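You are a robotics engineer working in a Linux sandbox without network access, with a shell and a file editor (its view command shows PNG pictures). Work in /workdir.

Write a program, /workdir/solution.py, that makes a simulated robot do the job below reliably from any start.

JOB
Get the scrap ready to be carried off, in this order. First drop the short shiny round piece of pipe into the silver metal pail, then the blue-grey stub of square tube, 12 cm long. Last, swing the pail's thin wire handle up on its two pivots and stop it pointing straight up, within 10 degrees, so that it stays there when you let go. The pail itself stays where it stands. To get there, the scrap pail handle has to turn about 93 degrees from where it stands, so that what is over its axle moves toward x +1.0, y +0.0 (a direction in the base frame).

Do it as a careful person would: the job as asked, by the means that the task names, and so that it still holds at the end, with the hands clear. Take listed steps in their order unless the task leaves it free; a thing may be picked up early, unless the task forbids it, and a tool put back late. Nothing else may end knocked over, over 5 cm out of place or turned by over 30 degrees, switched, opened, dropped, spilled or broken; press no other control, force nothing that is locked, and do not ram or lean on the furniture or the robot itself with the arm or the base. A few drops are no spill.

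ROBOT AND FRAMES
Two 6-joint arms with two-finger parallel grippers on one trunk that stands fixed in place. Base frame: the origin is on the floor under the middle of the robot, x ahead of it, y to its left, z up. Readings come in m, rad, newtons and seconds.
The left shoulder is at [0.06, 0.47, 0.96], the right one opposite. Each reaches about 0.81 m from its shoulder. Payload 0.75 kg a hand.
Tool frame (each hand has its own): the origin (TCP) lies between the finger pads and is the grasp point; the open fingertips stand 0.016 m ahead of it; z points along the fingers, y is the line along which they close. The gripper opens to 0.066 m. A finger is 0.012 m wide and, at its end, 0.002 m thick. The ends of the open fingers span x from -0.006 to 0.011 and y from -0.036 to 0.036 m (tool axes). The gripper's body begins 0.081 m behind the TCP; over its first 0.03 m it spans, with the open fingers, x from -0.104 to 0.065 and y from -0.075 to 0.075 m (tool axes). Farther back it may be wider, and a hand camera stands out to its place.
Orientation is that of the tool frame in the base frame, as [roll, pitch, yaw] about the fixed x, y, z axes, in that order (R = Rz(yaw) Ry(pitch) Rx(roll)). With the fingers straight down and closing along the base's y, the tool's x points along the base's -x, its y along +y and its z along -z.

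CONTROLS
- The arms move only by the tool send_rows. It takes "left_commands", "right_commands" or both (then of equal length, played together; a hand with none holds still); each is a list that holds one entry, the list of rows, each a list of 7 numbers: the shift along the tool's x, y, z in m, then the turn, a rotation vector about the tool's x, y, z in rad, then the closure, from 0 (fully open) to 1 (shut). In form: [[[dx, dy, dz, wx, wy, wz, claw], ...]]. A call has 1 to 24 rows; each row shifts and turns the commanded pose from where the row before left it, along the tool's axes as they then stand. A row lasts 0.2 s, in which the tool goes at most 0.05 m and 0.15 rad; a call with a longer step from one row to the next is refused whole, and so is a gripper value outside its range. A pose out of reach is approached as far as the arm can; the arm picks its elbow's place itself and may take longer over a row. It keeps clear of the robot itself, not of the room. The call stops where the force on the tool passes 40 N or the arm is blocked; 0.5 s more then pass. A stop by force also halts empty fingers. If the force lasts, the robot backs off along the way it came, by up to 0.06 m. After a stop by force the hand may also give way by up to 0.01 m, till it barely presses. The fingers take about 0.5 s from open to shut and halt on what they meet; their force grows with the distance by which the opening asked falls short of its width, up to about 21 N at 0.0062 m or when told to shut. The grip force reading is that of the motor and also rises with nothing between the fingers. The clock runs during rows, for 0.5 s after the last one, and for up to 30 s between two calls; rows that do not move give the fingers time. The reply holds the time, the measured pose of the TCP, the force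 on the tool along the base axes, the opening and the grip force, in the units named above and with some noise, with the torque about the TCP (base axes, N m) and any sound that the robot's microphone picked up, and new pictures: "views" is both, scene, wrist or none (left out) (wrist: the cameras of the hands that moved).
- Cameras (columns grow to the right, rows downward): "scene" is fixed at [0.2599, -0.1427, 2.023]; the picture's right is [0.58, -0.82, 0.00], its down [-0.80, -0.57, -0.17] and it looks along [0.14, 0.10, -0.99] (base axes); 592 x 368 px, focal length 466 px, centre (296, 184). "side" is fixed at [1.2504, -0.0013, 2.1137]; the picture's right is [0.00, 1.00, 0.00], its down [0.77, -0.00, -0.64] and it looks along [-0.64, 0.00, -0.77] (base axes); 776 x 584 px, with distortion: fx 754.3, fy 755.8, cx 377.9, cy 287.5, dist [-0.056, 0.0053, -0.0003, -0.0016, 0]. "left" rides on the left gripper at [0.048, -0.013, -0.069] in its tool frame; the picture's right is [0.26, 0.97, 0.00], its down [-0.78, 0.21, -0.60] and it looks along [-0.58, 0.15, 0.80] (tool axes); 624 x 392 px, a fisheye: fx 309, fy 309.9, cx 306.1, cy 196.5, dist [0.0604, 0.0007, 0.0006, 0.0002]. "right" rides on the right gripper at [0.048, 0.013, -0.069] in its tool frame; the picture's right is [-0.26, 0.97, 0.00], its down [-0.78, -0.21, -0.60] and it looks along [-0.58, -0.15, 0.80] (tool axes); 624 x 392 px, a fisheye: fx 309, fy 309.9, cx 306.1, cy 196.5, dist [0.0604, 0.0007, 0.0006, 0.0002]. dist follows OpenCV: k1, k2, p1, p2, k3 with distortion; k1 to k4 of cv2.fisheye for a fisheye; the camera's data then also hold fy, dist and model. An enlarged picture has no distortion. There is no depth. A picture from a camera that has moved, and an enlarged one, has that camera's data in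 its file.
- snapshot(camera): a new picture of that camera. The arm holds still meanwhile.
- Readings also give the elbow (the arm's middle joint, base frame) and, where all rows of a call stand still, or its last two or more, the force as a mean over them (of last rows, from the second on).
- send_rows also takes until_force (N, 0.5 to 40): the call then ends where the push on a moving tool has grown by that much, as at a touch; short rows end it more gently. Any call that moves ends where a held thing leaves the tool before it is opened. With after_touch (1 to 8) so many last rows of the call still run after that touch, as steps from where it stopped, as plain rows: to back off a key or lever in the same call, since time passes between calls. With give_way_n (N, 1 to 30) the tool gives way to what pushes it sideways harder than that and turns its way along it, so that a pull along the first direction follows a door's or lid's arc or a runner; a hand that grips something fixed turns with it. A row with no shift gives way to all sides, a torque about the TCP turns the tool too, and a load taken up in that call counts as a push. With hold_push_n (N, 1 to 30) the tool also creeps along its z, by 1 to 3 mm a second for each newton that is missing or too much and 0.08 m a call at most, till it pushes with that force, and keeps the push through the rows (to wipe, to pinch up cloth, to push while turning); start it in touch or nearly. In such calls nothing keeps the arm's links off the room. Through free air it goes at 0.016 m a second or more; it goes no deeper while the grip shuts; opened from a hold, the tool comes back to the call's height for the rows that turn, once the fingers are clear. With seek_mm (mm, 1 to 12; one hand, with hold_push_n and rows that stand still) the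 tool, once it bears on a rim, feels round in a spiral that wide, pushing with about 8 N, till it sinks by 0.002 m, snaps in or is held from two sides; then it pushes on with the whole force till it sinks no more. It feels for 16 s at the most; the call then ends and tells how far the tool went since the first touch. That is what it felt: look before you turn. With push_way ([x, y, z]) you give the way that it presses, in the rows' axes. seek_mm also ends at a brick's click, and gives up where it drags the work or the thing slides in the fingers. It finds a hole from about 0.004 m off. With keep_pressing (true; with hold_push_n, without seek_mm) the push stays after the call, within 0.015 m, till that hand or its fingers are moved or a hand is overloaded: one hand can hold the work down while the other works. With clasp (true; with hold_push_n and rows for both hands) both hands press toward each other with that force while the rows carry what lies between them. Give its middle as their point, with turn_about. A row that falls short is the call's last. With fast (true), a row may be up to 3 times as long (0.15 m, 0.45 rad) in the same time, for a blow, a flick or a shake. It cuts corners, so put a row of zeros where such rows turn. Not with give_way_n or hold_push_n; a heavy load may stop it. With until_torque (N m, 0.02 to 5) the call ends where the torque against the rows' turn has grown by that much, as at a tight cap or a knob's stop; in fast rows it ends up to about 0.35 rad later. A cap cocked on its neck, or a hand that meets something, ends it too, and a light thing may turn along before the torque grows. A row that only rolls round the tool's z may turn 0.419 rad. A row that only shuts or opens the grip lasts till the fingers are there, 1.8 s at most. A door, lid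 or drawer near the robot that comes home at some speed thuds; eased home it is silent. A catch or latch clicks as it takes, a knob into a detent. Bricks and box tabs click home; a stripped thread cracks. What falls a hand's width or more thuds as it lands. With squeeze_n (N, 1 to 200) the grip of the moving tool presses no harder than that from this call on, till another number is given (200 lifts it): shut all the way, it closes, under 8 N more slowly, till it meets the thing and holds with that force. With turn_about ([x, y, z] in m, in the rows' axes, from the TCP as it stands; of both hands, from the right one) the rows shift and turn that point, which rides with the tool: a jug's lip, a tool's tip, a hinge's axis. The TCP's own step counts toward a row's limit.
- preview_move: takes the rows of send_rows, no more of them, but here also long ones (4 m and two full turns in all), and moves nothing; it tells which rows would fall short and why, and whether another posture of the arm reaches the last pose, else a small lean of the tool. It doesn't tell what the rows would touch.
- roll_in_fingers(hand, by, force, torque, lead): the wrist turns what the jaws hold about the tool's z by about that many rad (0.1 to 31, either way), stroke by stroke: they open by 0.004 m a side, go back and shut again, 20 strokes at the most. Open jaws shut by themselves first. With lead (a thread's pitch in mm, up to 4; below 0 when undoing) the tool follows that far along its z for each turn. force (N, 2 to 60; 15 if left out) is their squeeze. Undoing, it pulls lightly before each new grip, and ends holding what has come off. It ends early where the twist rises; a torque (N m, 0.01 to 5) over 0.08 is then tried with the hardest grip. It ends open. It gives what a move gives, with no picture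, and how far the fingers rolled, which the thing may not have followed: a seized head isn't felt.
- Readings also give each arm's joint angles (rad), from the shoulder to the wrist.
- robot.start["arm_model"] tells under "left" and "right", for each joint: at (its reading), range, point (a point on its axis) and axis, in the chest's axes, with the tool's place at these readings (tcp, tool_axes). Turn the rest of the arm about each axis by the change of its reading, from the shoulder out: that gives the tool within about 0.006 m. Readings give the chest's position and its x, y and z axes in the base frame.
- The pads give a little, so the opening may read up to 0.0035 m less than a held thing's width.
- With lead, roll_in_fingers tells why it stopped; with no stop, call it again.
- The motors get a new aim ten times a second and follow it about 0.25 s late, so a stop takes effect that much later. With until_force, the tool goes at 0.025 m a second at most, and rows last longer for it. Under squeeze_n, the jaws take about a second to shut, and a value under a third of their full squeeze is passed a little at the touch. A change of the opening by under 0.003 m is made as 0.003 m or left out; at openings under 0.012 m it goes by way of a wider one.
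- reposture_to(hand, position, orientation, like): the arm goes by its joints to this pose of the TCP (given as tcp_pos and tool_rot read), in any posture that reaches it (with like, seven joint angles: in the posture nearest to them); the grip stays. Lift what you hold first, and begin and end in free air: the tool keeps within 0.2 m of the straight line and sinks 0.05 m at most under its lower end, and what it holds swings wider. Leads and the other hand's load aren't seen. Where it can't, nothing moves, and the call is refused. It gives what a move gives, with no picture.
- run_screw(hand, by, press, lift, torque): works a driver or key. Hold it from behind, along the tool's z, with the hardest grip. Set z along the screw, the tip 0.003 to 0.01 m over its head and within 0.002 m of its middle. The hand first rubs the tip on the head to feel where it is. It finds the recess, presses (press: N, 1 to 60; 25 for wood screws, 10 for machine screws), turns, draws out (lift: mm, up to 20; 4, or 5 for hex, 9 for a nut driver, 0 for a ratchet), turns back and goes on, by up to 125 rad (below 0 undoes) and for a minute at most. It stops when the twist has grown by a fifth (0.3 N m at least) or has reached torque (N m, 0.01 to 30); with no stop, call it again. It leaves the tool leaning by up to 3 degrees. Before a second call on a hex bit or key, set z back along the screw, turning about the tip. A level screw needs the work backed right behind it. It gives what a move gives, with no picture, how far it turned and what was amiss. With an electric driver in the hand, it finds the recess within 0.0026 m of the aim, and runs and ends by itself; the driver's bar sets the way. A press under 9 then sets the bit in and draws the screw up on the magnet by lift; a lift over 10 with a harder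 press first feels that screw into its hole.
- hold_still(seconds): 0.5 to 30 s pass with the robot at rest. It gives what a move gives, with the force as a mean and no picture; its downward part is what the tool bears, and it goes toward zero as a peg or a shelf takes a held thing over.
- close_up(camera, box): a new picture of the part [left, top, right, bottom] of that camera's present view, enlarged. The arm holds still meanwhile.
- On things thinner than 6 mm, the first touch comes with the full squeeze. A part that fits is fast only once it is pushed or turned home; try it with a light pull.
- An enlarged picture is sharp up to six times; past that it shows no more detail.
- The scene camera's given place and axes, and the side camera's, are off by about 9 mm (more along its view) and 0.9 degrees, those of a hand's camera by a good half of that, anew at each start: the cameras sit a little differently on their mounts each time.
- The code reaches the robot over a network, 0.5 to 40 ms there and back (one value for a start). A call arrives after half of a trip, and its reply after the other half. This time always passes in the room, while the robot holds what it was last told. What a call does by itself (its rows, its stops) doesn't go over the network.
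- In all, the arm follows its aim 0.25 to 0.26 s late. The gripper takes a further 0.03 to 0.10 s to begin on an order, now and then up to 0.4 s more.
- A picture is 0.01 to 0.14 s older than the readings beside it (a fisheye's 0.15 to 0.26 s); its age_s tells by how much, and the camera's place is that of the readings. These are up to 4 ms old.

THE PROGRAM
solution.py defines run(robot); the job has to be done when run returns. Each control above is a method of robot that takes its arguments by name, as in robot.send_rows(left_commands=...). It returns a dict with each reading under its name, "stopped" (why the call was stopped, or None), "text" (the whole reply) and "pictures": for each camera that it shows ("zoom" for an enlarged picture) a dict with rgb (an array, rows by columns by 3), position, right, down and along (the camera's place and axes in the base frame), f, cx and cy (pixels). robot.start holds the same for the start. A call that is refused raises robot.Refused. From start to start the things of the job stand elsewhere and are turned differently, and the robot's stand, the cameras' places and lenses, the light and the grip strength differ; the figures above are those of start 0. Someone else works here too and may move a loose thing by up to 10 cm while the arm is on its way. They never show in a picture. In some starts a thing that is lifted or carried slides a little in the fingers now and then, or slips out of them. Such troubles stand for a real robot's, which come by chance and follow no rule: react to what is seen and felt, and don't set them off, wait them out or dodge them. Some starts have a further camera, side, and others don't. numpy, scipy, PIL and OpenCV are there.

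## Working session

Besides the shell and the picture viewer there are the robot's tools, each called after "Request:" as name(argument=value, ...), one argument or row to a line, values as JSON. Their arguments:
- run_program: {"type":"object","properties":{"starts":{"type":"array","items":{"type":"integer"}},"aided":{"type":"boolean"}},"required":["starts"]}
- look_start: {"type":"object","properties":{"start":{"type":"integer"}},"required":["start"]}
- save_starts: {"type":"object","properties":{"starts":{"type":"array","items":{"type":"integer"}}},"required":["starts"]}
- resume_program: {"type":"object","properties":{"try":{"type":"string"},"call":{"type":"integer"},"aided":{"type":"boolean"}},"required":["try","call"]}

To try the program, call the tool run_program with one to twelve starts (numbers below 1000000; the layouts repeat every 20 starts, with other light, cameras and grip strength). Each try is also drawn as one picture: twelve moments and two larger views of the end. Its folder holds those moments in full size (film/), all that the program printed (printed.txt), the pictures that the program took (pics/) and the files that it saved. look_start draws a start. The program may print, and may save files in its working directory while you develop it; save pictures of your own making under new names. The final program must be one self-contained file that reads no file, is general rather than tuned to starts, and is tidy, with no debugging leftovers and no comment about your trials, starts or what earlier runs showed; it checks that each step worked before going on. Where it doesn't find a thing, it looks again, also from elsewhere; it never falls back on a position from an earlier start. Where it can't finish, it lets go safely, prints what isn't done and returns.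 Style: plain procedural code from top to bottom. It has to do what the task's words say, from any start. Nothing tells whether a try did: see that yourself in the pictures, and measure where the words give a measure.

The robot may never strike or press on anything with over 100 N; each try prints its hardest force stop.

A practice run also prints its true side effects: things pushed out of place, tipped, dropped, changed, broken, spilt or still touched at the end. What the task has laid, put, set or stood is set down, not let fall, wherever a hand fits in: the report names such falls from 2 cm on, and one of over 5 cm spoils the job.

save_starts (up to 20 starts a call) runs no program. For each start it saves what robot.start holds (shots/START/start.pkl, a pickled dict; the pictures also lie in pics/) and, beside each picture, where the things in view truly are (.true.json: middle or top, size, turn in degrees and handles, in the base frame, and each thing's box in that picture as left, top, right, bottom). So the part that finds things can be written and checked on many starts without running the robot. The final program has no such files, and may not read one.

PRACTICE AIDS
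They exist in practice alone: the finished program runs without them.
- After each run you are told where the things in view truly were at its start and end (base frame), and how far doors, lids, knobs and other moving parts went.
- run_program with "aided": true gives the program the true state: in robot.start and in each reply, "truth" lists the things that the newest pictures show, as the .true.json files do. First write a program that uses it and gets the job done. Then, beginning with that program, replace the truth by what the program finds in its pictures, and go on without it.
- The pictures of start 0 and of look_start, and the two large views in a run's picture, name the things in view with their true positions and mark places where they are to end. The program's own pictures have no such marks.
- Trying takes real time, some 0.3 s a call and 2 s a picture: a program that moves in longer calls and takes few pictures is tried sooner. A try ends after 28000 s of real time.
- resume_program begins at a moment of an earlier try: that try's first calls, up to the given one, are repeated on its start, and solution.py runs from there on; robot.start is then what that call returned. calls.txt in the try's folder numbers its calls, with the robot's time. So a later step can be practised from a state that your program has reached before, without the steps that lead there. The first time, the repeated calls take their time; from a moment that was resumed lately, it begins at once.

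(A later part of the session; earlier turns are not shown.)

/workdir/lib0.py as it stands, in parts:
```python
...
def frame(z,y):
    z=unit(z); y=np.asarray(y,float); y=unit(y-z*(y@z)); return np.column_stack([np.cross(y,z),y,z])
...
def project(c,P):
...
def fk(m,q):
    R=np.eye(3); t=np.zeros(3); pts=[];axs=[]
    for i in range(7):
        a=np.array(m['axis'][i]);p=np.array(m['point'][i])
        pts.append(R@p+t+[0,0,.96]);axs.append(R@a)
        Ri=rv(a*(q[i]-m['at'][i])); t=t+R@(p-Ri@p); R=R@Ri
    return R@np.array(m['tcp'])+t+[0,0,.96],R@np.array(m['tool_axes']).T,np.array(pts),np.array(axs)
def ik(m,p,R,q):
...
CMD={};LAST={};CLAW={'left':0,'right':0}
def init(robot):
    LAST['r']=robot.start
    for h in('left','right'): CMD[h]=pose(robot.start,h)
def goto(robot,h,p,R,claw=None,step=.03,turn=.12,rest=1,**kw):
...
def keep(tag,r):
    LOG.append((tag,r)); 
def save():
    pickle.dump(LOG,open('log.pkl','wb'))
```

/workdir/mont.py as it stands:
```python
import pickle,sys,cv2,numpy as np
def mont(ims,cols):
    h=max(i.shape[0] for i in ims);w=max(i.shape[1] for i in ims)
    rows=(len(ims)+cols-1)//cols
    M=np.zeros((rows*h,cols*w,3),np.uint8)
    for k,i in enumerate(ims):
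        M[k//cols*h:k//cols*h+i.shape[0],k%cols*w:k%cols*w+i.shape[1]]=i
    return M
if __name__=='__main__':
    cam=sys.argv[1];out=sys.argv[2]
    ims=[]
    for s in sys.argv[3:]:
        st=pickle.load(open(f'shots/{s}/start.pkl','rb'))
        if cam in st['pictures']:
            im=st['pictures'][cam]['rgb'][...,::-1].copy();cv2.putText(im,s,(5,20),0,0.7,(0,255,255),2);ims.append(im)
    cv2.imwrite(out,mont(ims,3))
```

```bash
cd /workdir; cat runs/003_start0/printed.txt; ls runs/003_start0 runs/003_start0/pics; ls; python3 -c "
import cv2,glob
from mont import mont
fs=sorted(glob.glob('runs/003_start0/pics/*right.png'))[1:]+sorted(glob.glob('runs/003_start0/pics/*zoom.png'));print(fs)
cv2.imwrite('v/a.png',mont([cv2.imread(f) for f in fs],3))
"
```

```text
right t 2.4 cmd [ 0.4  -0.33  1.  ] err mm [-1.8 -2.6 -0.6] deg [-0.49  0.23 -0.2 ] F [-12.5, -7.5, -3.7] w 0.066 0.0 q [0.391, 0.044, 0.0, 1.723, -0.007, 1.384, 0.393]
right t 3.3 cmd [ 0.4  -0.33  1.  ] err mm [-1.5 -2.5 -0.5] deg [-0.49  0.23 -0.09] F [-11.4, -6.5, -3.5] w 0.066 0.1 q [0.391, 0.044, 0.0, 1.723, -0.007, 1.384, 0.393]
right t 4.2 cmd [ 0.4  -0.33  1.  ] err mm [-1.3 -2.3 -0.3] deg [-0.49  0.11 -0.09] F [-11.5, -5.8, -3.4] w 0.066 0.0 q [0.391, 0.044, 0.0, 1.721, -0.007, 1.384, 0.393]
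right t 5.1 cmd [ 0.4   -0.33   1.002] err mm [-0.8 -1.7 -1.7] deg [-0.44  0.   -0.09] F [-13.5, -4.2, -5.7] w 0.066 0.0 q [0.391, 0.044, 0.0, 1.717, -0.007, 1.384, 0.393]
right t 6.0 cmd [ 0.4   -0.33   1.004] err mm [-0.8 -1.8 -2.1] deg [-0.49  0.11 -0.09] F [-12.3, -4.8, -6.9] w 0.066 0.1 q [0.391, 0.044, 0.0, 1.712, -0.007, 1.391, 0.393]
right t 6.9 cmd [ 0.4   -0.33   1.006] err mm [-0.9 -1.8 -3.5] deg [-0.49  0.17 -0.09] F [-11.5, -4.9, -7.8] w 0.066 0.0 q [0.391, 0.044, 0.0, 1.71, -0.007, 1.396, 0.393]
right t 7.8 cmd [ 0.4   -0.33   1.008] err mm [-0.3 -1.5 -2.8] deg [-0.49  0.17 -0.09] F [-11.9, -4.2, -6.4] w 0.066 0.0 q [0.391, 0.044, 0.0, 1.702, -0.007, 1.403, 0.393]
right t 8.8 cmd [ 0.402 -0.33   1.008] err mm [-1.2 -1.1 -1.4] deg [-0.38  0.   -0.09] F [-12.8, -5.3, -7.0] w 0.066 0.2 q [0.391, 0.044, 0.0, 1.696, -0.007, 1.403, 0.393]
right t 9.7 cmd [ 0.404 -0.33   1.008] err mm [-1.4 -0.2 -0.1] deg [-0.38 -0.17 -0.09] F [-15.0, -4.8, -6.9] w 0.066 0.1 q [0.391, 0.049, 0.0, 1.686, -0.007, 1.407, 0.393]
right t 10.6 cmd [ 0.406 -0.33   1.008] err mm [-2.1  0.  -0.7] deg [-0.38 -0.11 -0.09] F [-14.1, -4.9, -6.4] w 0.066 0.0 q [0.391, 0.054, 0.0, 1.682, -0.007, 1.407, 0.393]
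right t 11.5 cmd [ 0.408 -0.33   1.008] err mm [-1.7  0.  -1. ] deg [-0.38 -0.11 -0.09] F [-14.6, -4.7, -6.1] w 0.066 0.0 q [0.387, 0.061, 0.0, 1.674, -0.007, 1.408, 0.389]
right t 12.4 cmd [ 0.408 -0.328  1.008] err mm [-0.7 -1.6 -0.8] deg [-0.38 -0.11 -0.09] F [-13.8, -5.4, -6.1] w 0.066 0.0 q [0.387, 0.063, 0.0, 1.67, -0.007, 1.408, 0.389]
right t 13.3 cmd [ 0.408 -0.326  1.008] err mm [-1.  -2.5 -0.8] deg [-0.38 -0.11 -0.21] F [-13.8, -6.6, -6.1] w 0.066 0.0 q [0.391, 0.065, 0.0, 1.669, -0.007, 1.41, 0.394]
right t 14.2 cmd [ 0.408 -0.324  1.008] err mm [-0.3 -2.2 -0.4] deg [-0.38 -0.11 -0.21] F [-14.1, -6.5, -5.8] w 0.066 0.0 q [0.396, 0.07, 0.0, 1.662, -0.007, 1.412, 0.4]
right t 15.1 cmd [ 0.408 -0.322  1.008] err mm [-0.6 -2.3 -0.4] deg [-0.38 -0.11 -0.21] F [-14.9, -7.6, -6.2] w 0.066 0.1 q [0.401, 0.072, 0.0, 1.658, -0.007, 1.412, 0.405]
right t 17.1 cmd [ 0.35 -0.33  1.15] err mm [  3.5   0.7 -10.5] deg [-1.12  1.43 -0.19] F [0.3, 0.0, -9.8] w 0.066 0.0 q [0.45, -0.059, 0.0, 1.372, -0.007, 1.859, 0.452]
right t 19.2 cmd [ 0.35 -0.15  1.15] err mm [-1.1 -0.8  1.2] deg [-0.51  0.14 -0.07] F [-1.6, -4.7, 1.0] w 0.066 0.1 q [1.14, -0.016, 0.0, 1.48, -0.719, 1.356, 1.178]
right t 21.3 cmd [ 0.36 -0.05  1.1 ] err mm [ 0.5 -0.7 -2.8] deg [-0.65  0.2  -0.  ] F [-1.7, -10.2, 1.2] w 0.066 0.0 q [1.335, 0.347, 0.0, 1.649, -1.665, 1.354, 1.993]
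right t 22.6 cmd [ 0.39 -0.05  1.04] err mm [-0.5  0.5  1.5] deg [-0.11 -0.19 -0.11] F [-0.3, 4.5, 5.2] w 0.066 0.1 q [1.271, 0.463, 0.0, 1.676, -1.737, 1.321, 2.155]
right t 24.9 cmd [ 0.39 -0.05  1.04] err mm [ 0.  1. -1.] deg [-38.73  -0.14  -0.14] F [-3.0, -8.0, 2.4] w 0.066 0.1 q [1.271, 0.468, 0.0, 1.676, -1.738, 1.321, 3.058]
right t 25.9 cmd [ 0.39 -0.05  1.06] err mm [ 0.8  9.5 -5.3] deg [-38.5   -0.04  -0.41] F [-4.1, -17.5, 0.5] w 0.066 0.1 q [1.276, 0.468, 0.0, 1.613, -1.717, 1.319, 2.998]
runs/003_start0:
calls.txt
film
film.png
log.pkl
pics
printed.txt
solution.py

runs/003_start0/pics:
000_left.json
000_left.png
000_right.json
000_right.png
000_scene.json
000_scene.png
000_side.json
000_side.png
001_right.json
001_right.png
018_right.json
018_right.png
020_right.json
020_right.png
021_right.json
021_right.png
022_right.json
022_right.png
022_scene.json
022_scene.png
023_zoom.json
023_zoom.png
024_right.json
024_right.png
024_scene.json
024_scene.png
025_zoom.json
025_zoom.png
026_right.json
026_right.png
e1.py
lib0.py
mont.py
pics
runs
shots
solution.py
start0
summ.py
v
['runs/003_start0/pics/001_right.png', 'runs/003_start0/pics/018_right.png', 'runs/003_start0/pics/020_right.png', 'runs/003_start0/pics/021_right.png', 'runs/003_start0/pics/022_right.png', 'runs/003_start0/pics/024_right.png', 'runs/003_start0/pics/026_right.png', 'runs/003_start0/pics/023_zoom.png', 'runs/003_start0/pics/025_zoom.png']
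```

View /workdir/v/a.png

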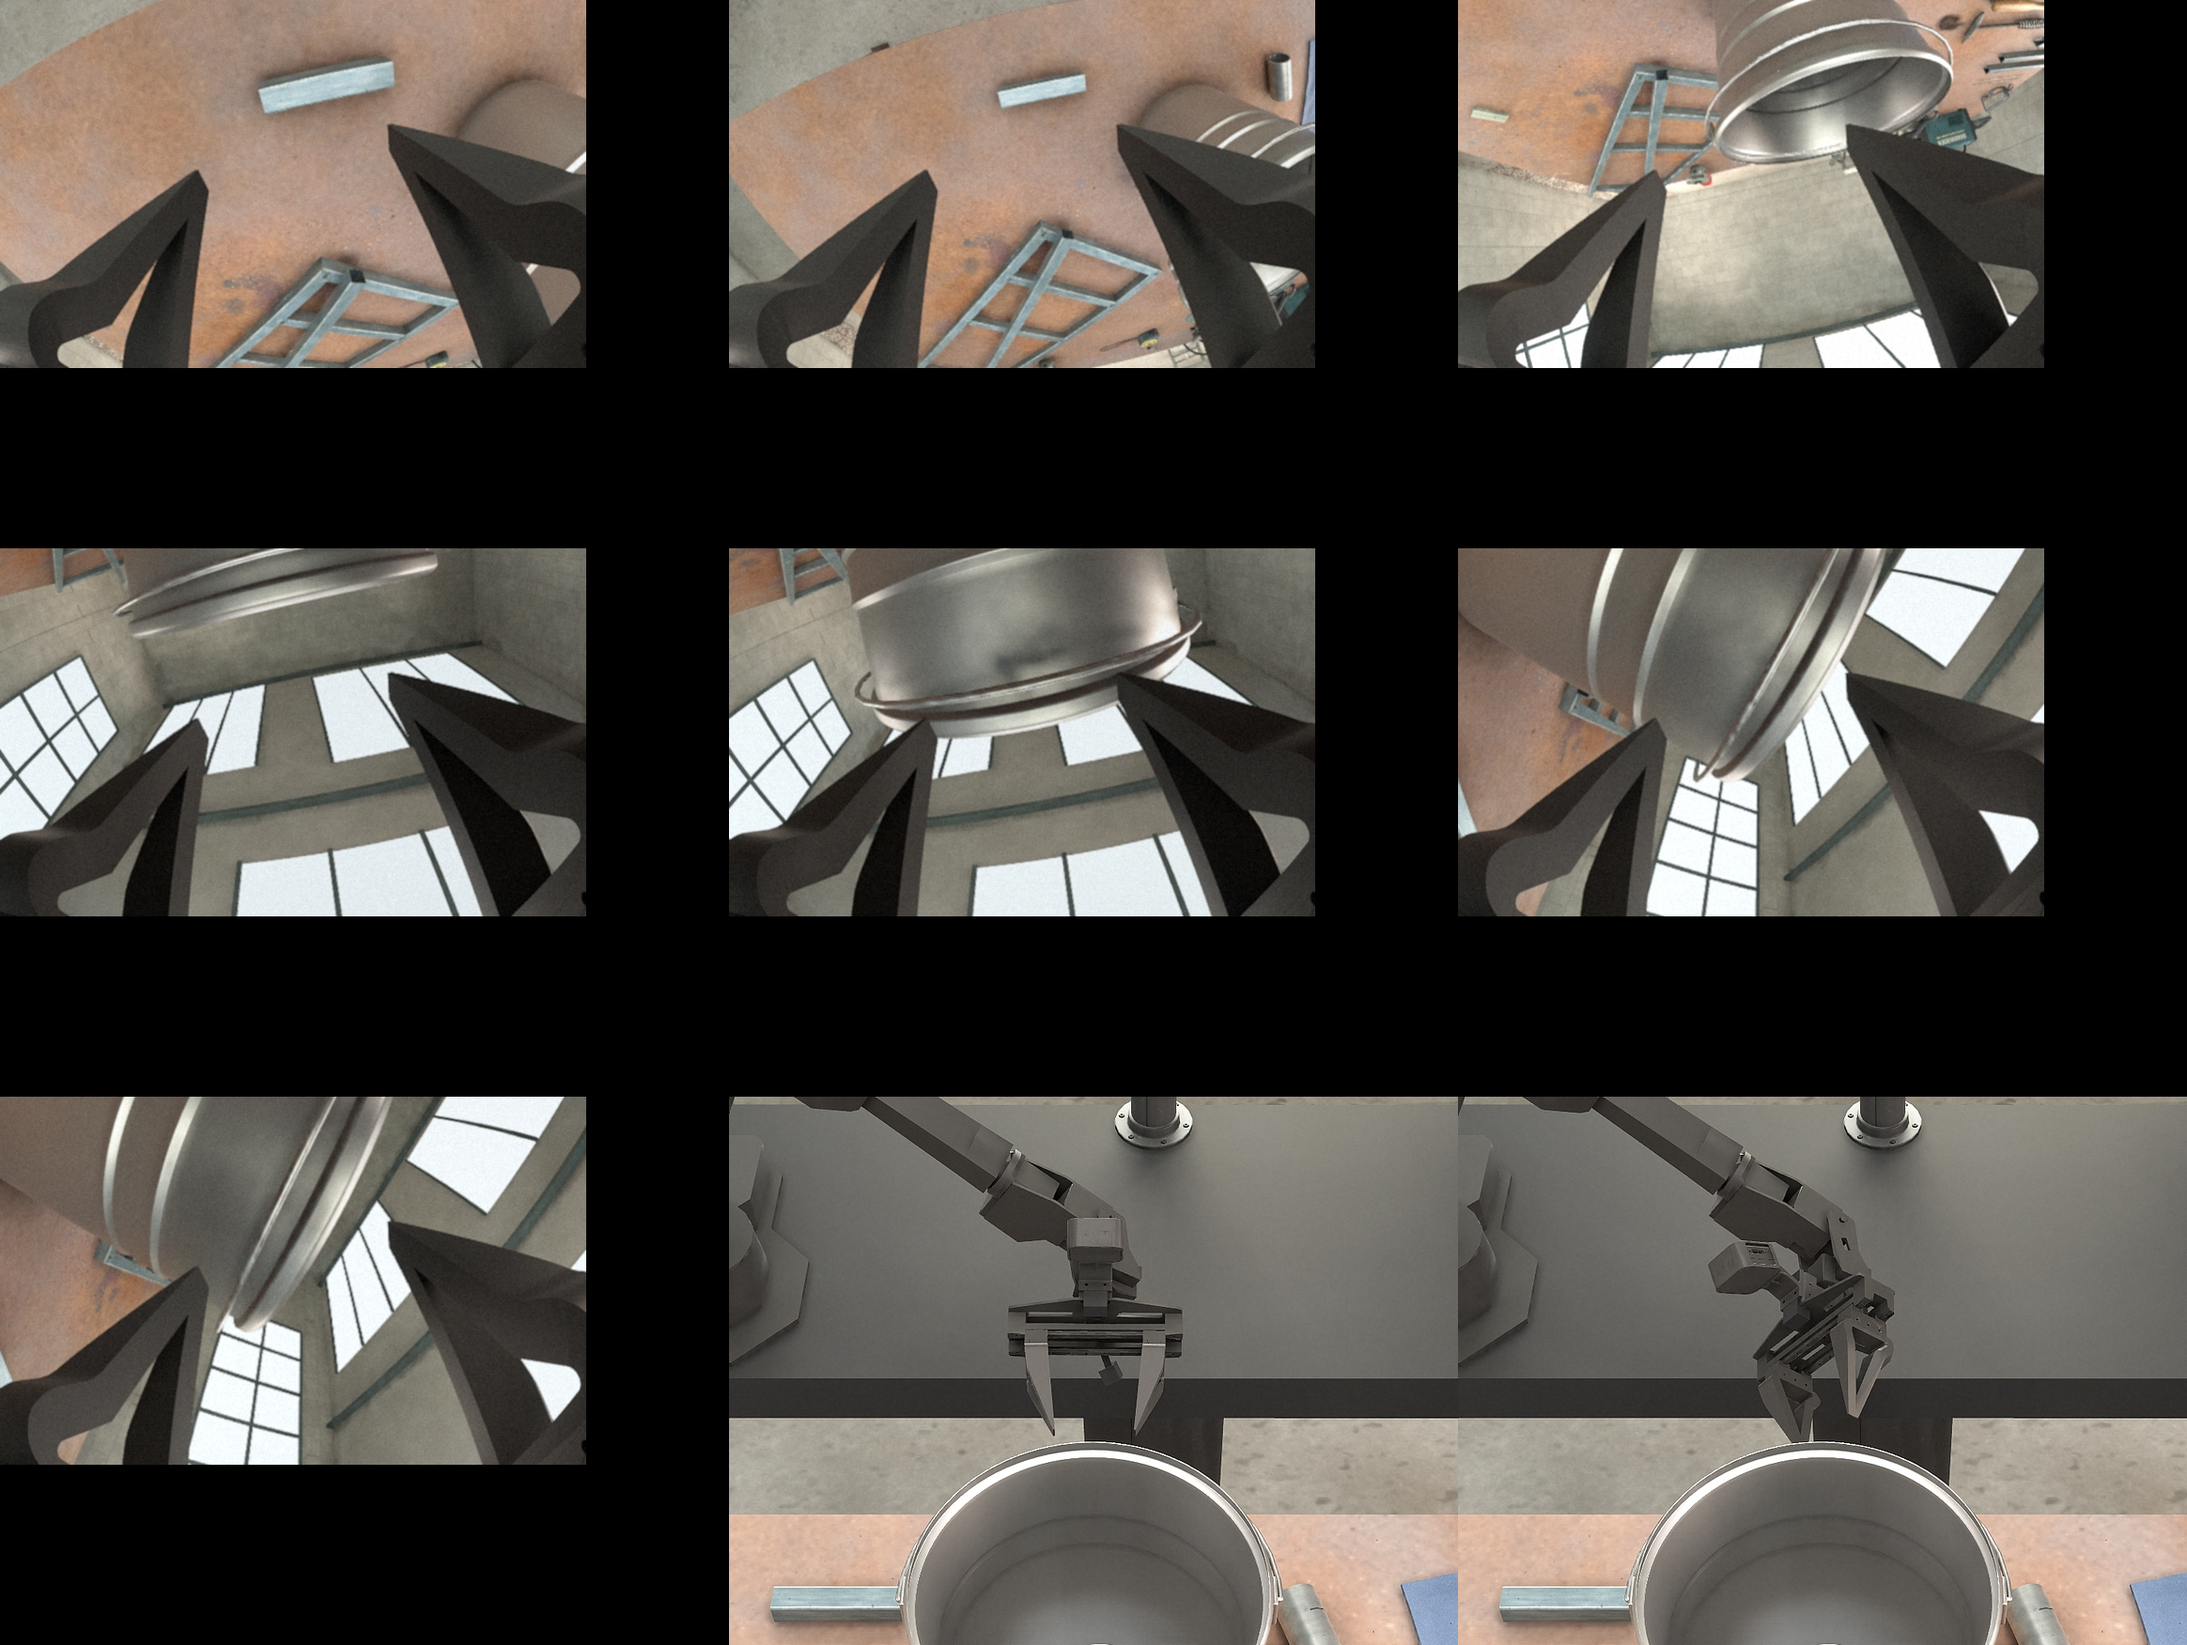

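```bash
cd /workdir; cat > e2.py <<'E'
def zoomat(robot,cam,c,P,half):
    u,v=project(c,P)
    return robot.close_up(camera=cam,box=[float(u-half),float(v-half),float(u+half),float(v+half)])
def run(robot):
    init(robot); keep('start',robot.start)
    h='right'
    r=goto(robot,h,[.35,-.25,1.15],frame([1,0,-1],[0,1,0]))
    U=frame([1,0,-.0],[0,0,-1])
    r=goto(robot,h,[.33,-.15,1.10],frame([1,0,0],[0,1,-1]))
    r=goto(robot,h,[.33,-.09,1.045],U,views='wrist'); keep('a',r)
    c=r['pictures'][h]
    keep('az',zoomat(robot,h,c,[.57,-.05,.95],170))
    keep('az',zoomat(robot,h,c,[.51,-.18,1.03],50))
    keep('az',zoomat(robot,h,c,[.51,.08,1.03],50))
    for box in([170,150,260,240],[370,100,460,190]): keep('tip',robot.close_up(camera=h,box=box))
    r=goto(robot,h,[.40,-.05,1.045],U,views='wrist'); keep('b',r)
    keep('bz',robot.close_up(camera=h,box=[170,20,450,300]))
    keep('side',robot.close_up(camera='side',box=[250,180,450,350]))
    keep('scene',zoomat(robot,'scene',robot.start['pictures']['scene'],[.38,-.05,1.04],60))
    r=goto(robot,h,[.38,-.05,1.06],frame([1,0,-.3],[0,-1,0]),views='wrist'); keep('c',r)
    r=goto(robot,h,[.40,-.05,1.03],frame([1,0,-.3],[0,-1,0]),views='wrist',claw=1); keep('d',r)
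    keep('dz',robot.close_up(camera=h,box=[170,20,450,300]))
    keep('scene',zoomat(robot,'scene',robot.start['pictures']['scene'],[.38,-.05,1.04],60))
    save()
E
cat lib0.py e2.py > solution.py
cat > show.py <<'E'
import pickle,sys,glob,cv2
from mont import mont
d=sys.argv[1] if sys.argv[1]!='last' else sorted(glob.glob('runs/*'))[-1]
L=pickle.load(open(d+'/log.pkl','rb'))
ims=[]
for i,(t,r) in enumerate(L):
    if t=='start': continue
    for c,p in r['pictures'].items():
        im=p['rgb'][...,::-1].copy(); cv2.putText(im,f'{i} {t} {c}',(5,18),0,.6,(0,255,255),2); ims.append(im)
n=int(sys.argv[2]) if len(sys.argv)>2 else 9
for k in range(0,len(ims),n): cv2.imwrite(f'v/m{k//n}.png',mont(ims[k:k+n],3))
print(d,len(ims))
E
```

```text
(no output)
```

Request:
run_program(
  starts=[0],
)

```text
start 0: the program crashed; ended at 7 s after 4 calls; force stops 0; side effects: none; picture: runs/004_start0/film.png
truly, at the start (base frame, m): pipe offcut middle [0.464, 0.14, 0.821], turned -161.0 degrees; scrap pail middle [0.57, -0.05, 0.93], turned -90.0 degrees; marked tube stub middle [0.43, -0.29, 0.812], turned -90.0 degrees; scrap pail handle middle [0.477, -0.05, 1.035], turned to 93.0 degrees (shut 93.0, open -93.0); lid middle [0.5, 0.57, 0.919], turned -90.0 degrees; paint brush middle [0.37, 0.55, 0.808], turned -88.0 degrees; primer tin middle [0.5, 0.57, 0.858], turned -90.0 degrees; rag middle [0.492, 0.356, 0.804], its own corners [[0.367, 0.447, 0.802], [0.403, 0.231, 0.804], [0.618, 0.269, 0.803], [0.584, 0.479, 0.803]], 100% lying open
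truly, at the end (base frame, m): pipe offcut middle [0.464, 0.14, 0.821], turned -161.0 degrees; scrap pail middle [0.57, -0.05, 0.93], turned -90.0 degrees; marked tube stub middle [0.43, -0.29, 0.812], turned -90.0 degrees; scrap pail handle middle [0.477, -0.05, 1.035], turned to 93.0 degrees (shut 93.0, open -93.0); lid middle [0.5, 0.57, 0.919], turned -90.0 degrees; paint brush middle [0.37, 0.55, 0.808], turned -88.0 degrees; primer tin middle [0.5, 0.57, 0.858], turned -90.0 degrees; rag middle [0.492, 0.356, 0.804], its own corners [[0.367, 0.447, 0.802], [0.403, 0.231, 0.804], [0.618, 0.269, 0.803], [0.584, 0.479, 0.803]], 100% lying open
truly, parts that move: scrap pail handle turns from 93 (shut) to -93 (open) degrees: 93 at the start, 93 to 93 on the way, 93 at the end
right t 2.4 cmd [ 0.35 -0.25  1.15] err mm [-1.2 -0.9  2.2] deg [-0.06 -0.09 -0.16] F [0.3, -2.8, 4.8] w 0.066 0.0 q [0.979, -0.307, 0.0, 1.78, -0.672, 1.243, 1.065]
right t 5.1 cmd [ 0.33 -0.15  1.1 ] err mm [ 1.2 -0.3  1.9] deg [ 0.09 -0.28 -0.17] F [2.4, 2.8, 5.8] w 0.066 0.2 q [1.351, 0.042, 0.0, 2.077, -1.689, 1.389, 1.344]
right t 7.2 cmd [ 0.33  -0.09   1.045] err mm [ 1.5 -3.5 -2.2] deg [-0.8  -0.16 -0.3 ] F [-1.4, -14.9, 1.4] w 0.066 0.0 q [1.384, 0.311, 0.0, 1.927, -1.688, 1.431, 0.661]
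Traceback (most recent call last):
  File "solution.py", line 97, in run
    keep('az',zoomat(robot,h,c,[.57,-.05,.95],170))
              ~~~~~~^^^^^^^^^^^^^^^^^^^^^^^^^^^^^^
  File "solution.py", line 88, in zoomat
    return robot.close_up(camera=cam,box=[float(u-half),float(v-half),float(u+half),float(v+half)])
           ~~~~~~~~~~~~~~^^^^^^^^^^^^^^^^^^^^^^^^^^^^^^^^^^^^^^^^^^^^^^^^^^^^^^^^^^^^^^^^^^^^^^^^^^
Refused: -100.46059384273856 is not a number from 0 to 392
```

```bash
cd /workdir; python3 show.py last 9; cat runs/004*/printed.txt
```

```text
right t 2.4 cmd [ 0.35 -0.25  1.15] err mm [-1.2 -0.9  2.2] deg [-0.06 -0.09 -0.16] F [0.3, -2.8, 4.8] w 0.066 0.0 q [0.979, -0.307, 0.0, 1.78, -0.672, 1.243, 1.065]
right t 5.1 cmd [ 0.33 -0.15  1.1 ] err mm [ 1.2 -0.3  1.9] deg [ 0.09 -0.28 -0.17] F [2.4, 2.8, 5.8] w 0.066 0.2 q [1.351, 0.042, 0.0, 2.077, -1.689, 1.389, 1.344]
right t 7.2 cmd [ 0.33  -0.09   1.045] err mm [ 1.5 -3.5 -2.2] deg [-0.8  -0.16 -0.3 ] F [-1.4, -14.9, 1.4] w 0.066 0.0 q [1.384, 0.311, 0.0, 1.927, -1.688, 1.431, 0.661]
Traceback (most recent call last):
  File "solution.py", line 97, in run
    keep('az',zoomat(robot,h,c,[.57,-.05,.95],170))
              ~~~~~~^^^^^^^^^^^^^^^^^^^^^^^^^^^^^^
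  File "solution.py", line 88, in zoomat
    return robot.close_up(camera=cam,box=[float(u-half),float(v-half),float(u+half),float(v+half)])
           ~~~~~~~~~~~~~~^^^^^^^^^^^^^^^^^^^^^^^^^^^^^^^^^^^^^^^^^^^^^^^^^^^^^^^^^^^^^^^^^^^^^^^^^^
Refused: -100.46059384273856 is not a number from 0 to 392Traceback (most recent call last):
  File "/workdir/show.py", line 4, in <module>
    L=pickle.load(open(d+'/log.pkl','rb'))
                  ~~~~^^^^^^^^^^^^^^^^^^^
FileNotFoundError: [Errno 2] No such file or directory: 'runs/004_start0/log.pkl'
```

```bash
cd /workdir; python3 - <<'E'
s=open('e2.py').read()
s=s.replace("""    return robot.close_up(camera=cam,box=[float(u-half),float(v-half),float(u+half),float(v+half)])""","")
s=s.replace("""def zoomat(robot,cam,c,P,half):
    u,v=project(c,P)
""","")
s=s.replace("[.33,-.09,1.045]","[.33,-.12,1.045]")
open('e2.py','w').write(s)
open('lib0.py','a').write('''
def zoomat(robot,cam,c,P,half):
    H,W=c['rgb'].shape[:2]
    u,v=project(c,P); u=np.clip(u,half,W-half); v=np.clip(v,half,H-half)
    return robot.close_up(camera=cam,box=[float(u-half),float(v-half),float(u+half),float(v+half)])
''')
E
cat lib0.py e2.py > solution.py
```

```text
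(no output)
```

Request:
run_program(
  starts=[0],
)

```text
start 0: the program ran to its end; ended at 13 s after 16 calls; force stops 0; side effects: none; picture: runs/005_start0/film.png
truly, at the start (base frame, m): pipe offcut middle [0.464, 0.14, 0.821], turned -161.0 degrees; scrap pail middle [0.57, -0.05, 0.93], turned -90.0 degrees; marked tube stub middle [0.43, -0.29, 0.812], turned -90.0 degrees; scrap pail handle middle [0.477, -0.05, 1.035], turned to 93.0 degrees (shut 93.0, open -93.0); lid middle [0.5, 0.57, 0.919], turned -90.0 degrees; paint brush middle [0.37, 0.55, 0.808], turned -88.0 degrees; primer tin middle [0.5, 0.57, 0.858], turned -90.0 degrees; rag middle [0.492, 0.356, 0.804], its own corners [[0.367, 0.447, 0.802], [0.403, 0.231, 0.804], [0.618, 0.269, 0.803], [0.584, 0.479, 0.803]], 100% lying open
truly, at the end (base frame, m): pipe offcut middle [0.464, 0.14, 0.821], turned -161.0 degrees; scrap pail middle [0.57, -0.05, 0.93], turned -90.0 degrees; marked tube stub middle [0.43, -0.29, 0.812], turned -90.0 degrees; scrap pail handle middle [0.477, -0.05, 1.035], turned to 93.0 degrees (shut 93.0, open -93.0); lid middle [0.5, 0.57, 0.919], turned -90.0 degrees; paint brush middle [0.37, 0.55, 0.808], turned -88.0 degrees; primer tin middle [0.5, 0.57, 0.858], turned -90.0 degrees; rag middle [0.492, 0.356, 0.804], its own corners [[0.367, 0.447, 0.802], [0.403, 0.231, 0.804], [0.618, 0.269, 0.803], [0.584, 0.479, 0.803]], 100% lying open
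truly, parts that move: scrap pail handle turns from 93 (shut) to -93 (open) degrees: 93 at the start, 93 to 93 on the way, 93 at the end
right t 2.4 cmd [ 0.35 -0.25  1.15] err mm [-1.2 -0.9  2.2] deg [-0.06 -0.09 -0.16] F [0.3, -2.8, 4.8] w 0.066 0.0 q [0.979, -0.307, 0.0, 1.78, -0.672, 1.243, 1.065]
right t 5.1 cmd [ 0.33 -0.15  1.1 ] err mm [ 1.2 -0.3  1.9] deg [ 0.09 -0.28 -0.17] F [2.4, 2.8, 5.8] w 0.066 0.2 q [1.351, 0.042, 0.0, 2.077, -1.689, 1.389, 1.344]
right t 7.2 cmd [ 0.33  -0.12   1.045] err mm [ 1.3 -3.2 -2.1] deg [-0.63  0.13 -0.18] F [-1.5, -14.1, 1.4] w 0.066 0.0 q [1.368, 0.232, 0.0, 2.047, -1.7, 1.421, 0.707]
right t 8.8 cmd [ 0.4   -0.05   1.045] err mm [-0.5 -1.7 -2.8] deg [-0.69  0.01 -0.18] F [-6.5, -15.7, 1.6] w 0.066 0.1 q [1.248, 0.464, 0.0, 1.669, -1.744, 1.302, 0.571]
right t 12.3 cmd [ 0.38 -0.05  1.06] err mm [  2.2   0.7 -18.6] deg [-2.46  0.25 -0.13] F [0.1, -4.6, -8.0] w 0.066 0.0 q [1.271, 0.382, 0.0, 1.588, -1.395, 1.201, -1.292]
right t 13.4 cmd [ 0.4  -0.05  1.03] err mm [-0.1  1.   1.8] deg [-0.24  0.02 -0.29] F [-0.8, 1.0, 5.0] w 0.0 16.3 q [1.232, 0.407, 0.0, 1.585, -1.424, 1.157, -1.234]
```

```bash
cd /workdir; python3 show.py last 9
```

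```text
runs/005_start0 14
```

View /workdir/v/m0.png

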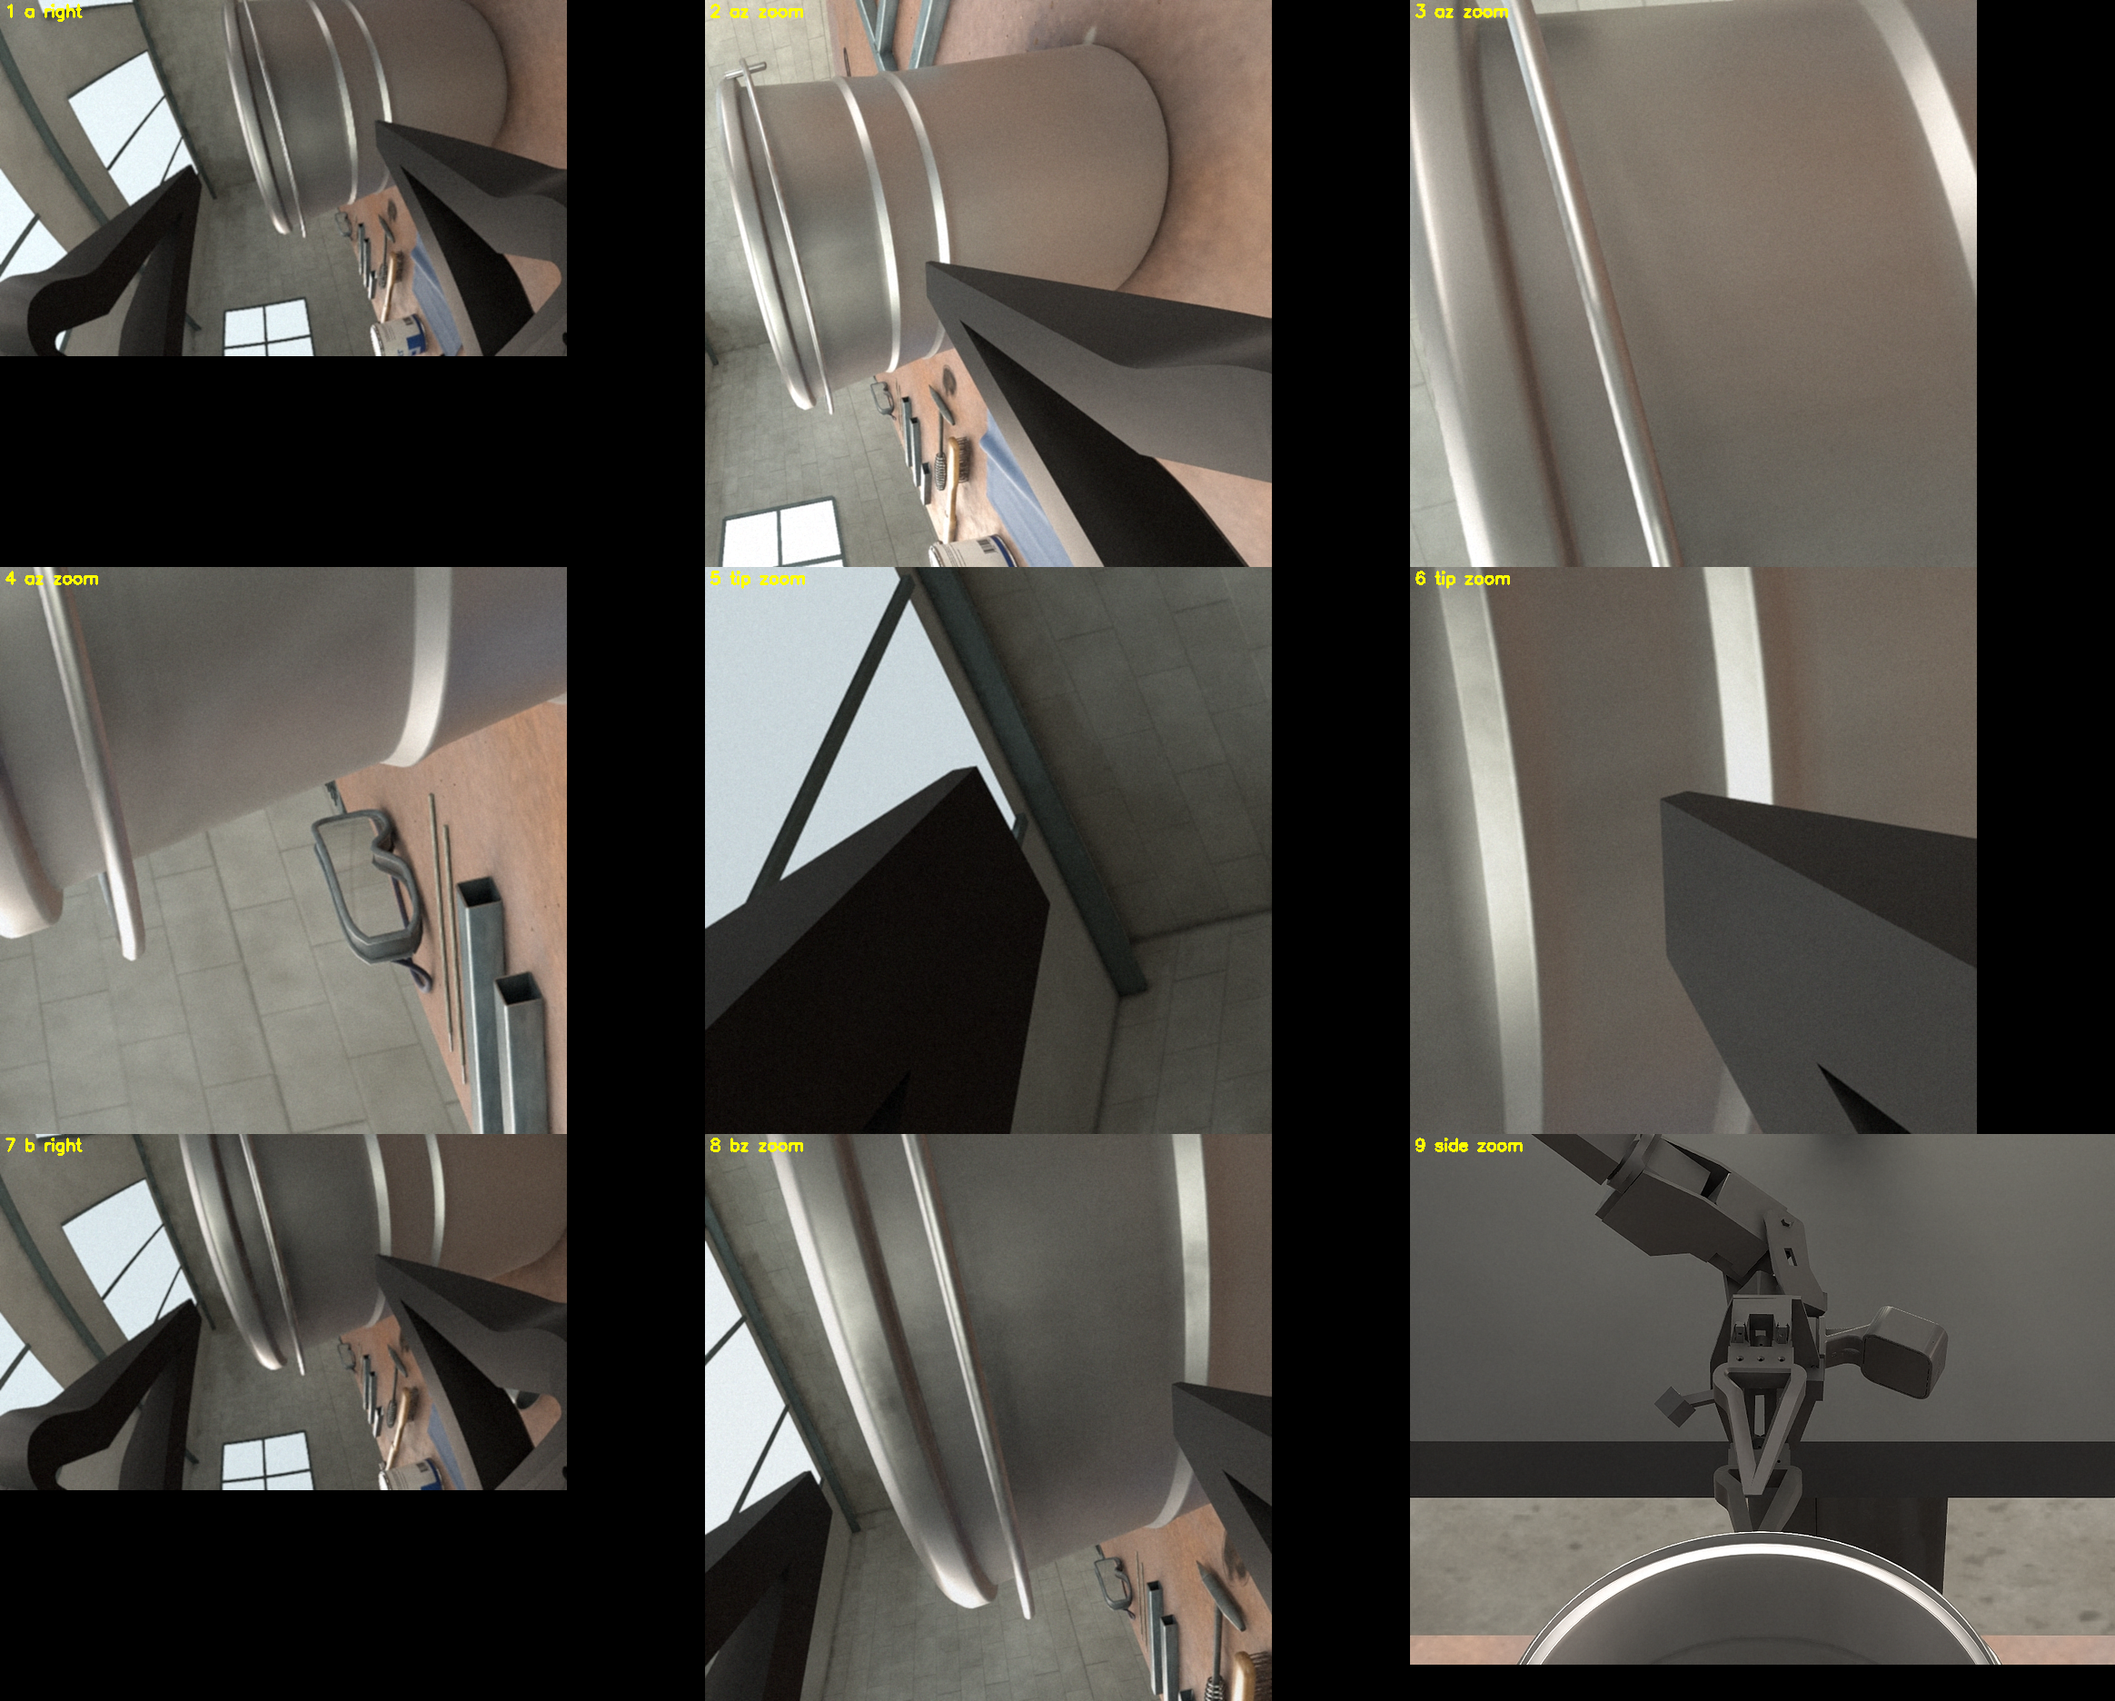

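View /workdir/v/m1.png

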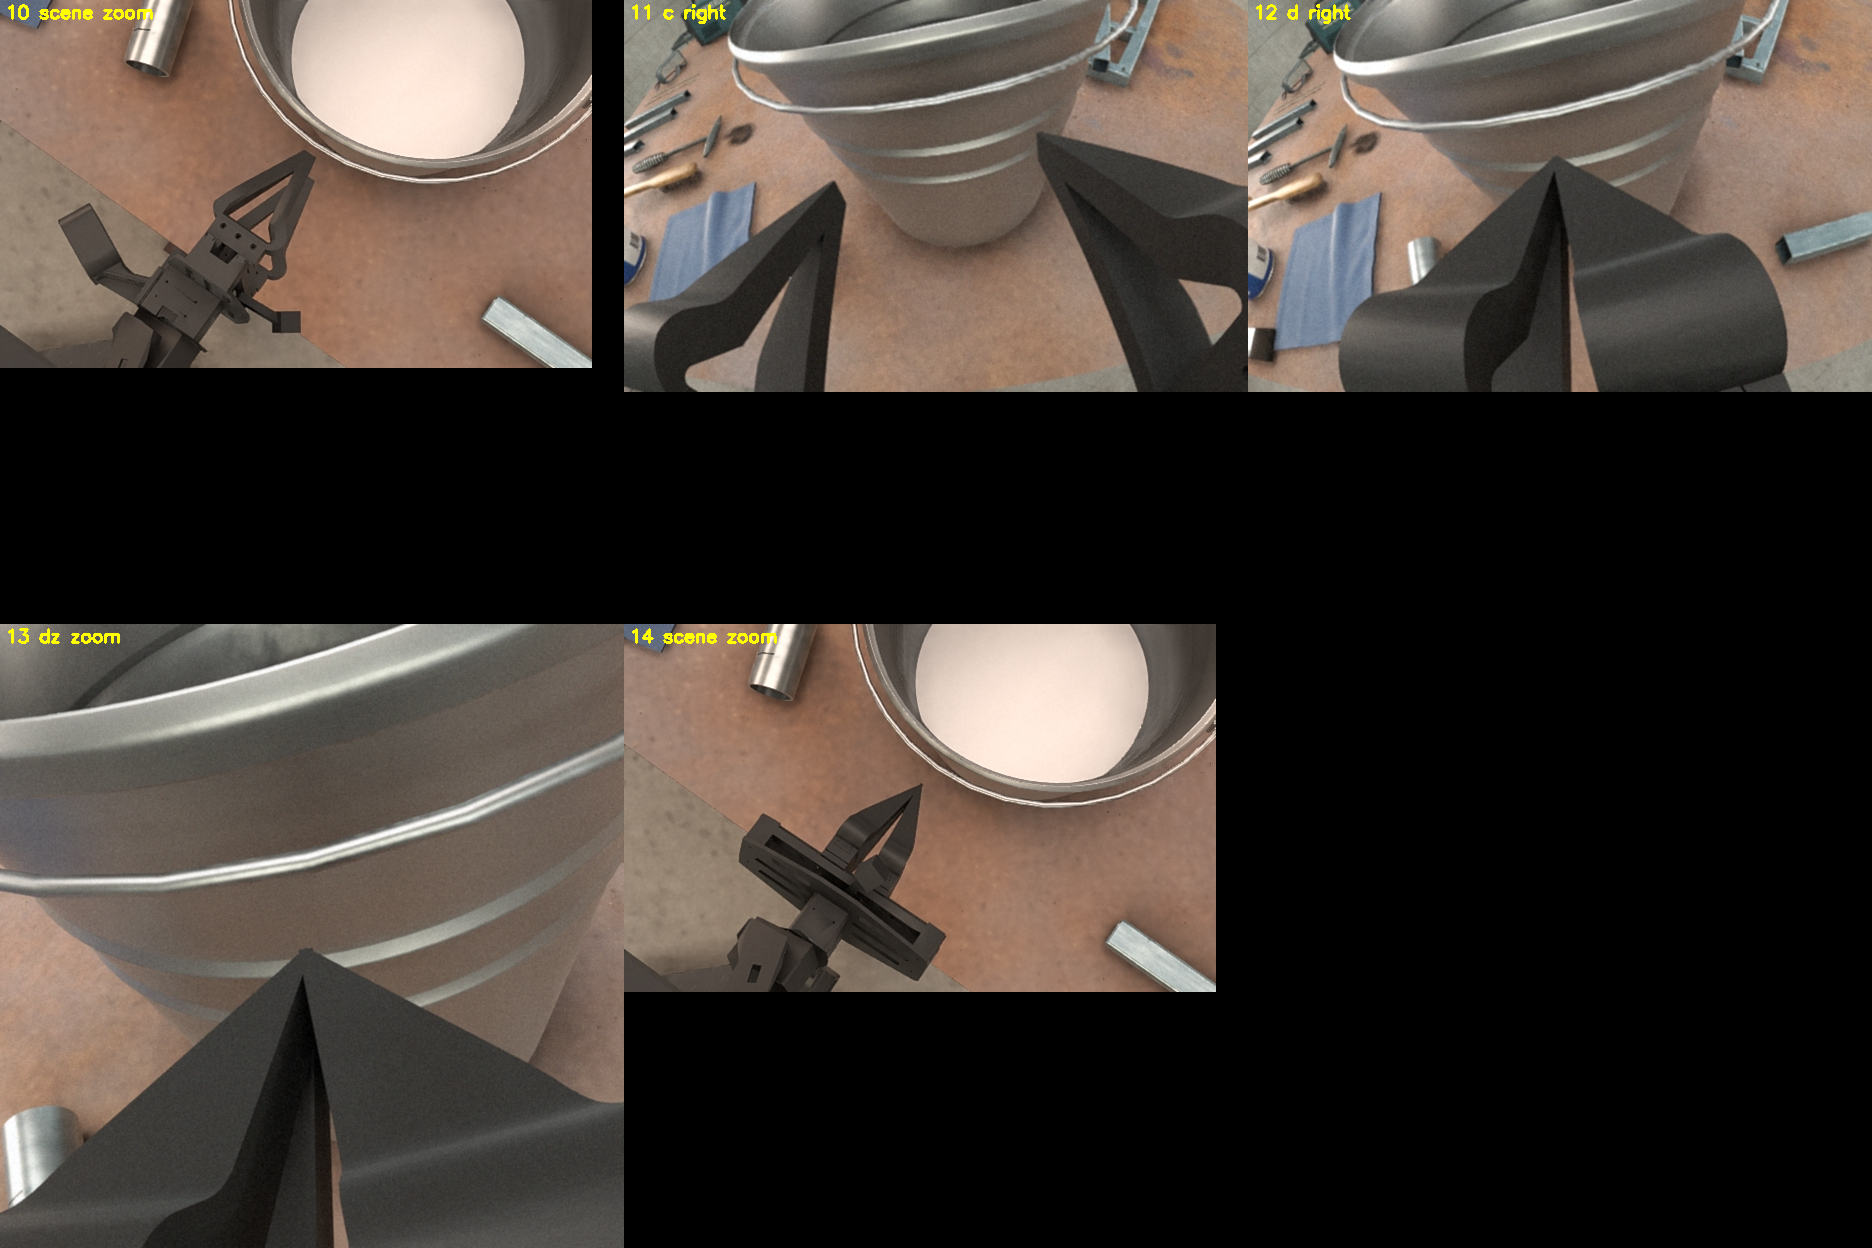

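```bash
cd /workdir; cat > e3.py <<'E'
def run(robot):
    init(robot); keep('start',robot.start)
    h='right'; m=robot.start['arm_model'][h]
    U=frame([1,0,-.0],[0,0,-1])
    goto(robot,h,[.35,-.25,1.15],frame([1,0,-1],[0,1,0]))
    goto(robot,h,[.33,-.15,1.10],frame([1,0,0],[0,1,-1]))
    r=goto(robot,h,[.33,-.06,1.10],U)
    q0=ik(m,*CMD[h],r[h+'_joint angles'])[0]
    data=[]
    for j in (0,1,3,4,5,6):
        for d in [.01,.02,.03,.04,.05,.06,.05,.04,.03,.02,.01,0,-.01,-.02,-.03,-.04,-.05,-.06,-.04,-.02,0]:
            q=q0.copy(); q[j]+=d
            p,R,_,_=fk(m,q)
            R=Rot.from_matrix(R).as_matrix()
            r=goto(robot,h,p,R,rest=0)
            data.append((j,d,q,np.array(r[h+'_joint angles'])))
    keep('data',{'pictures':{},'data':data})
    save()
E
cat lib0.py e3.py > solution.py
```

```text
(no output)
```

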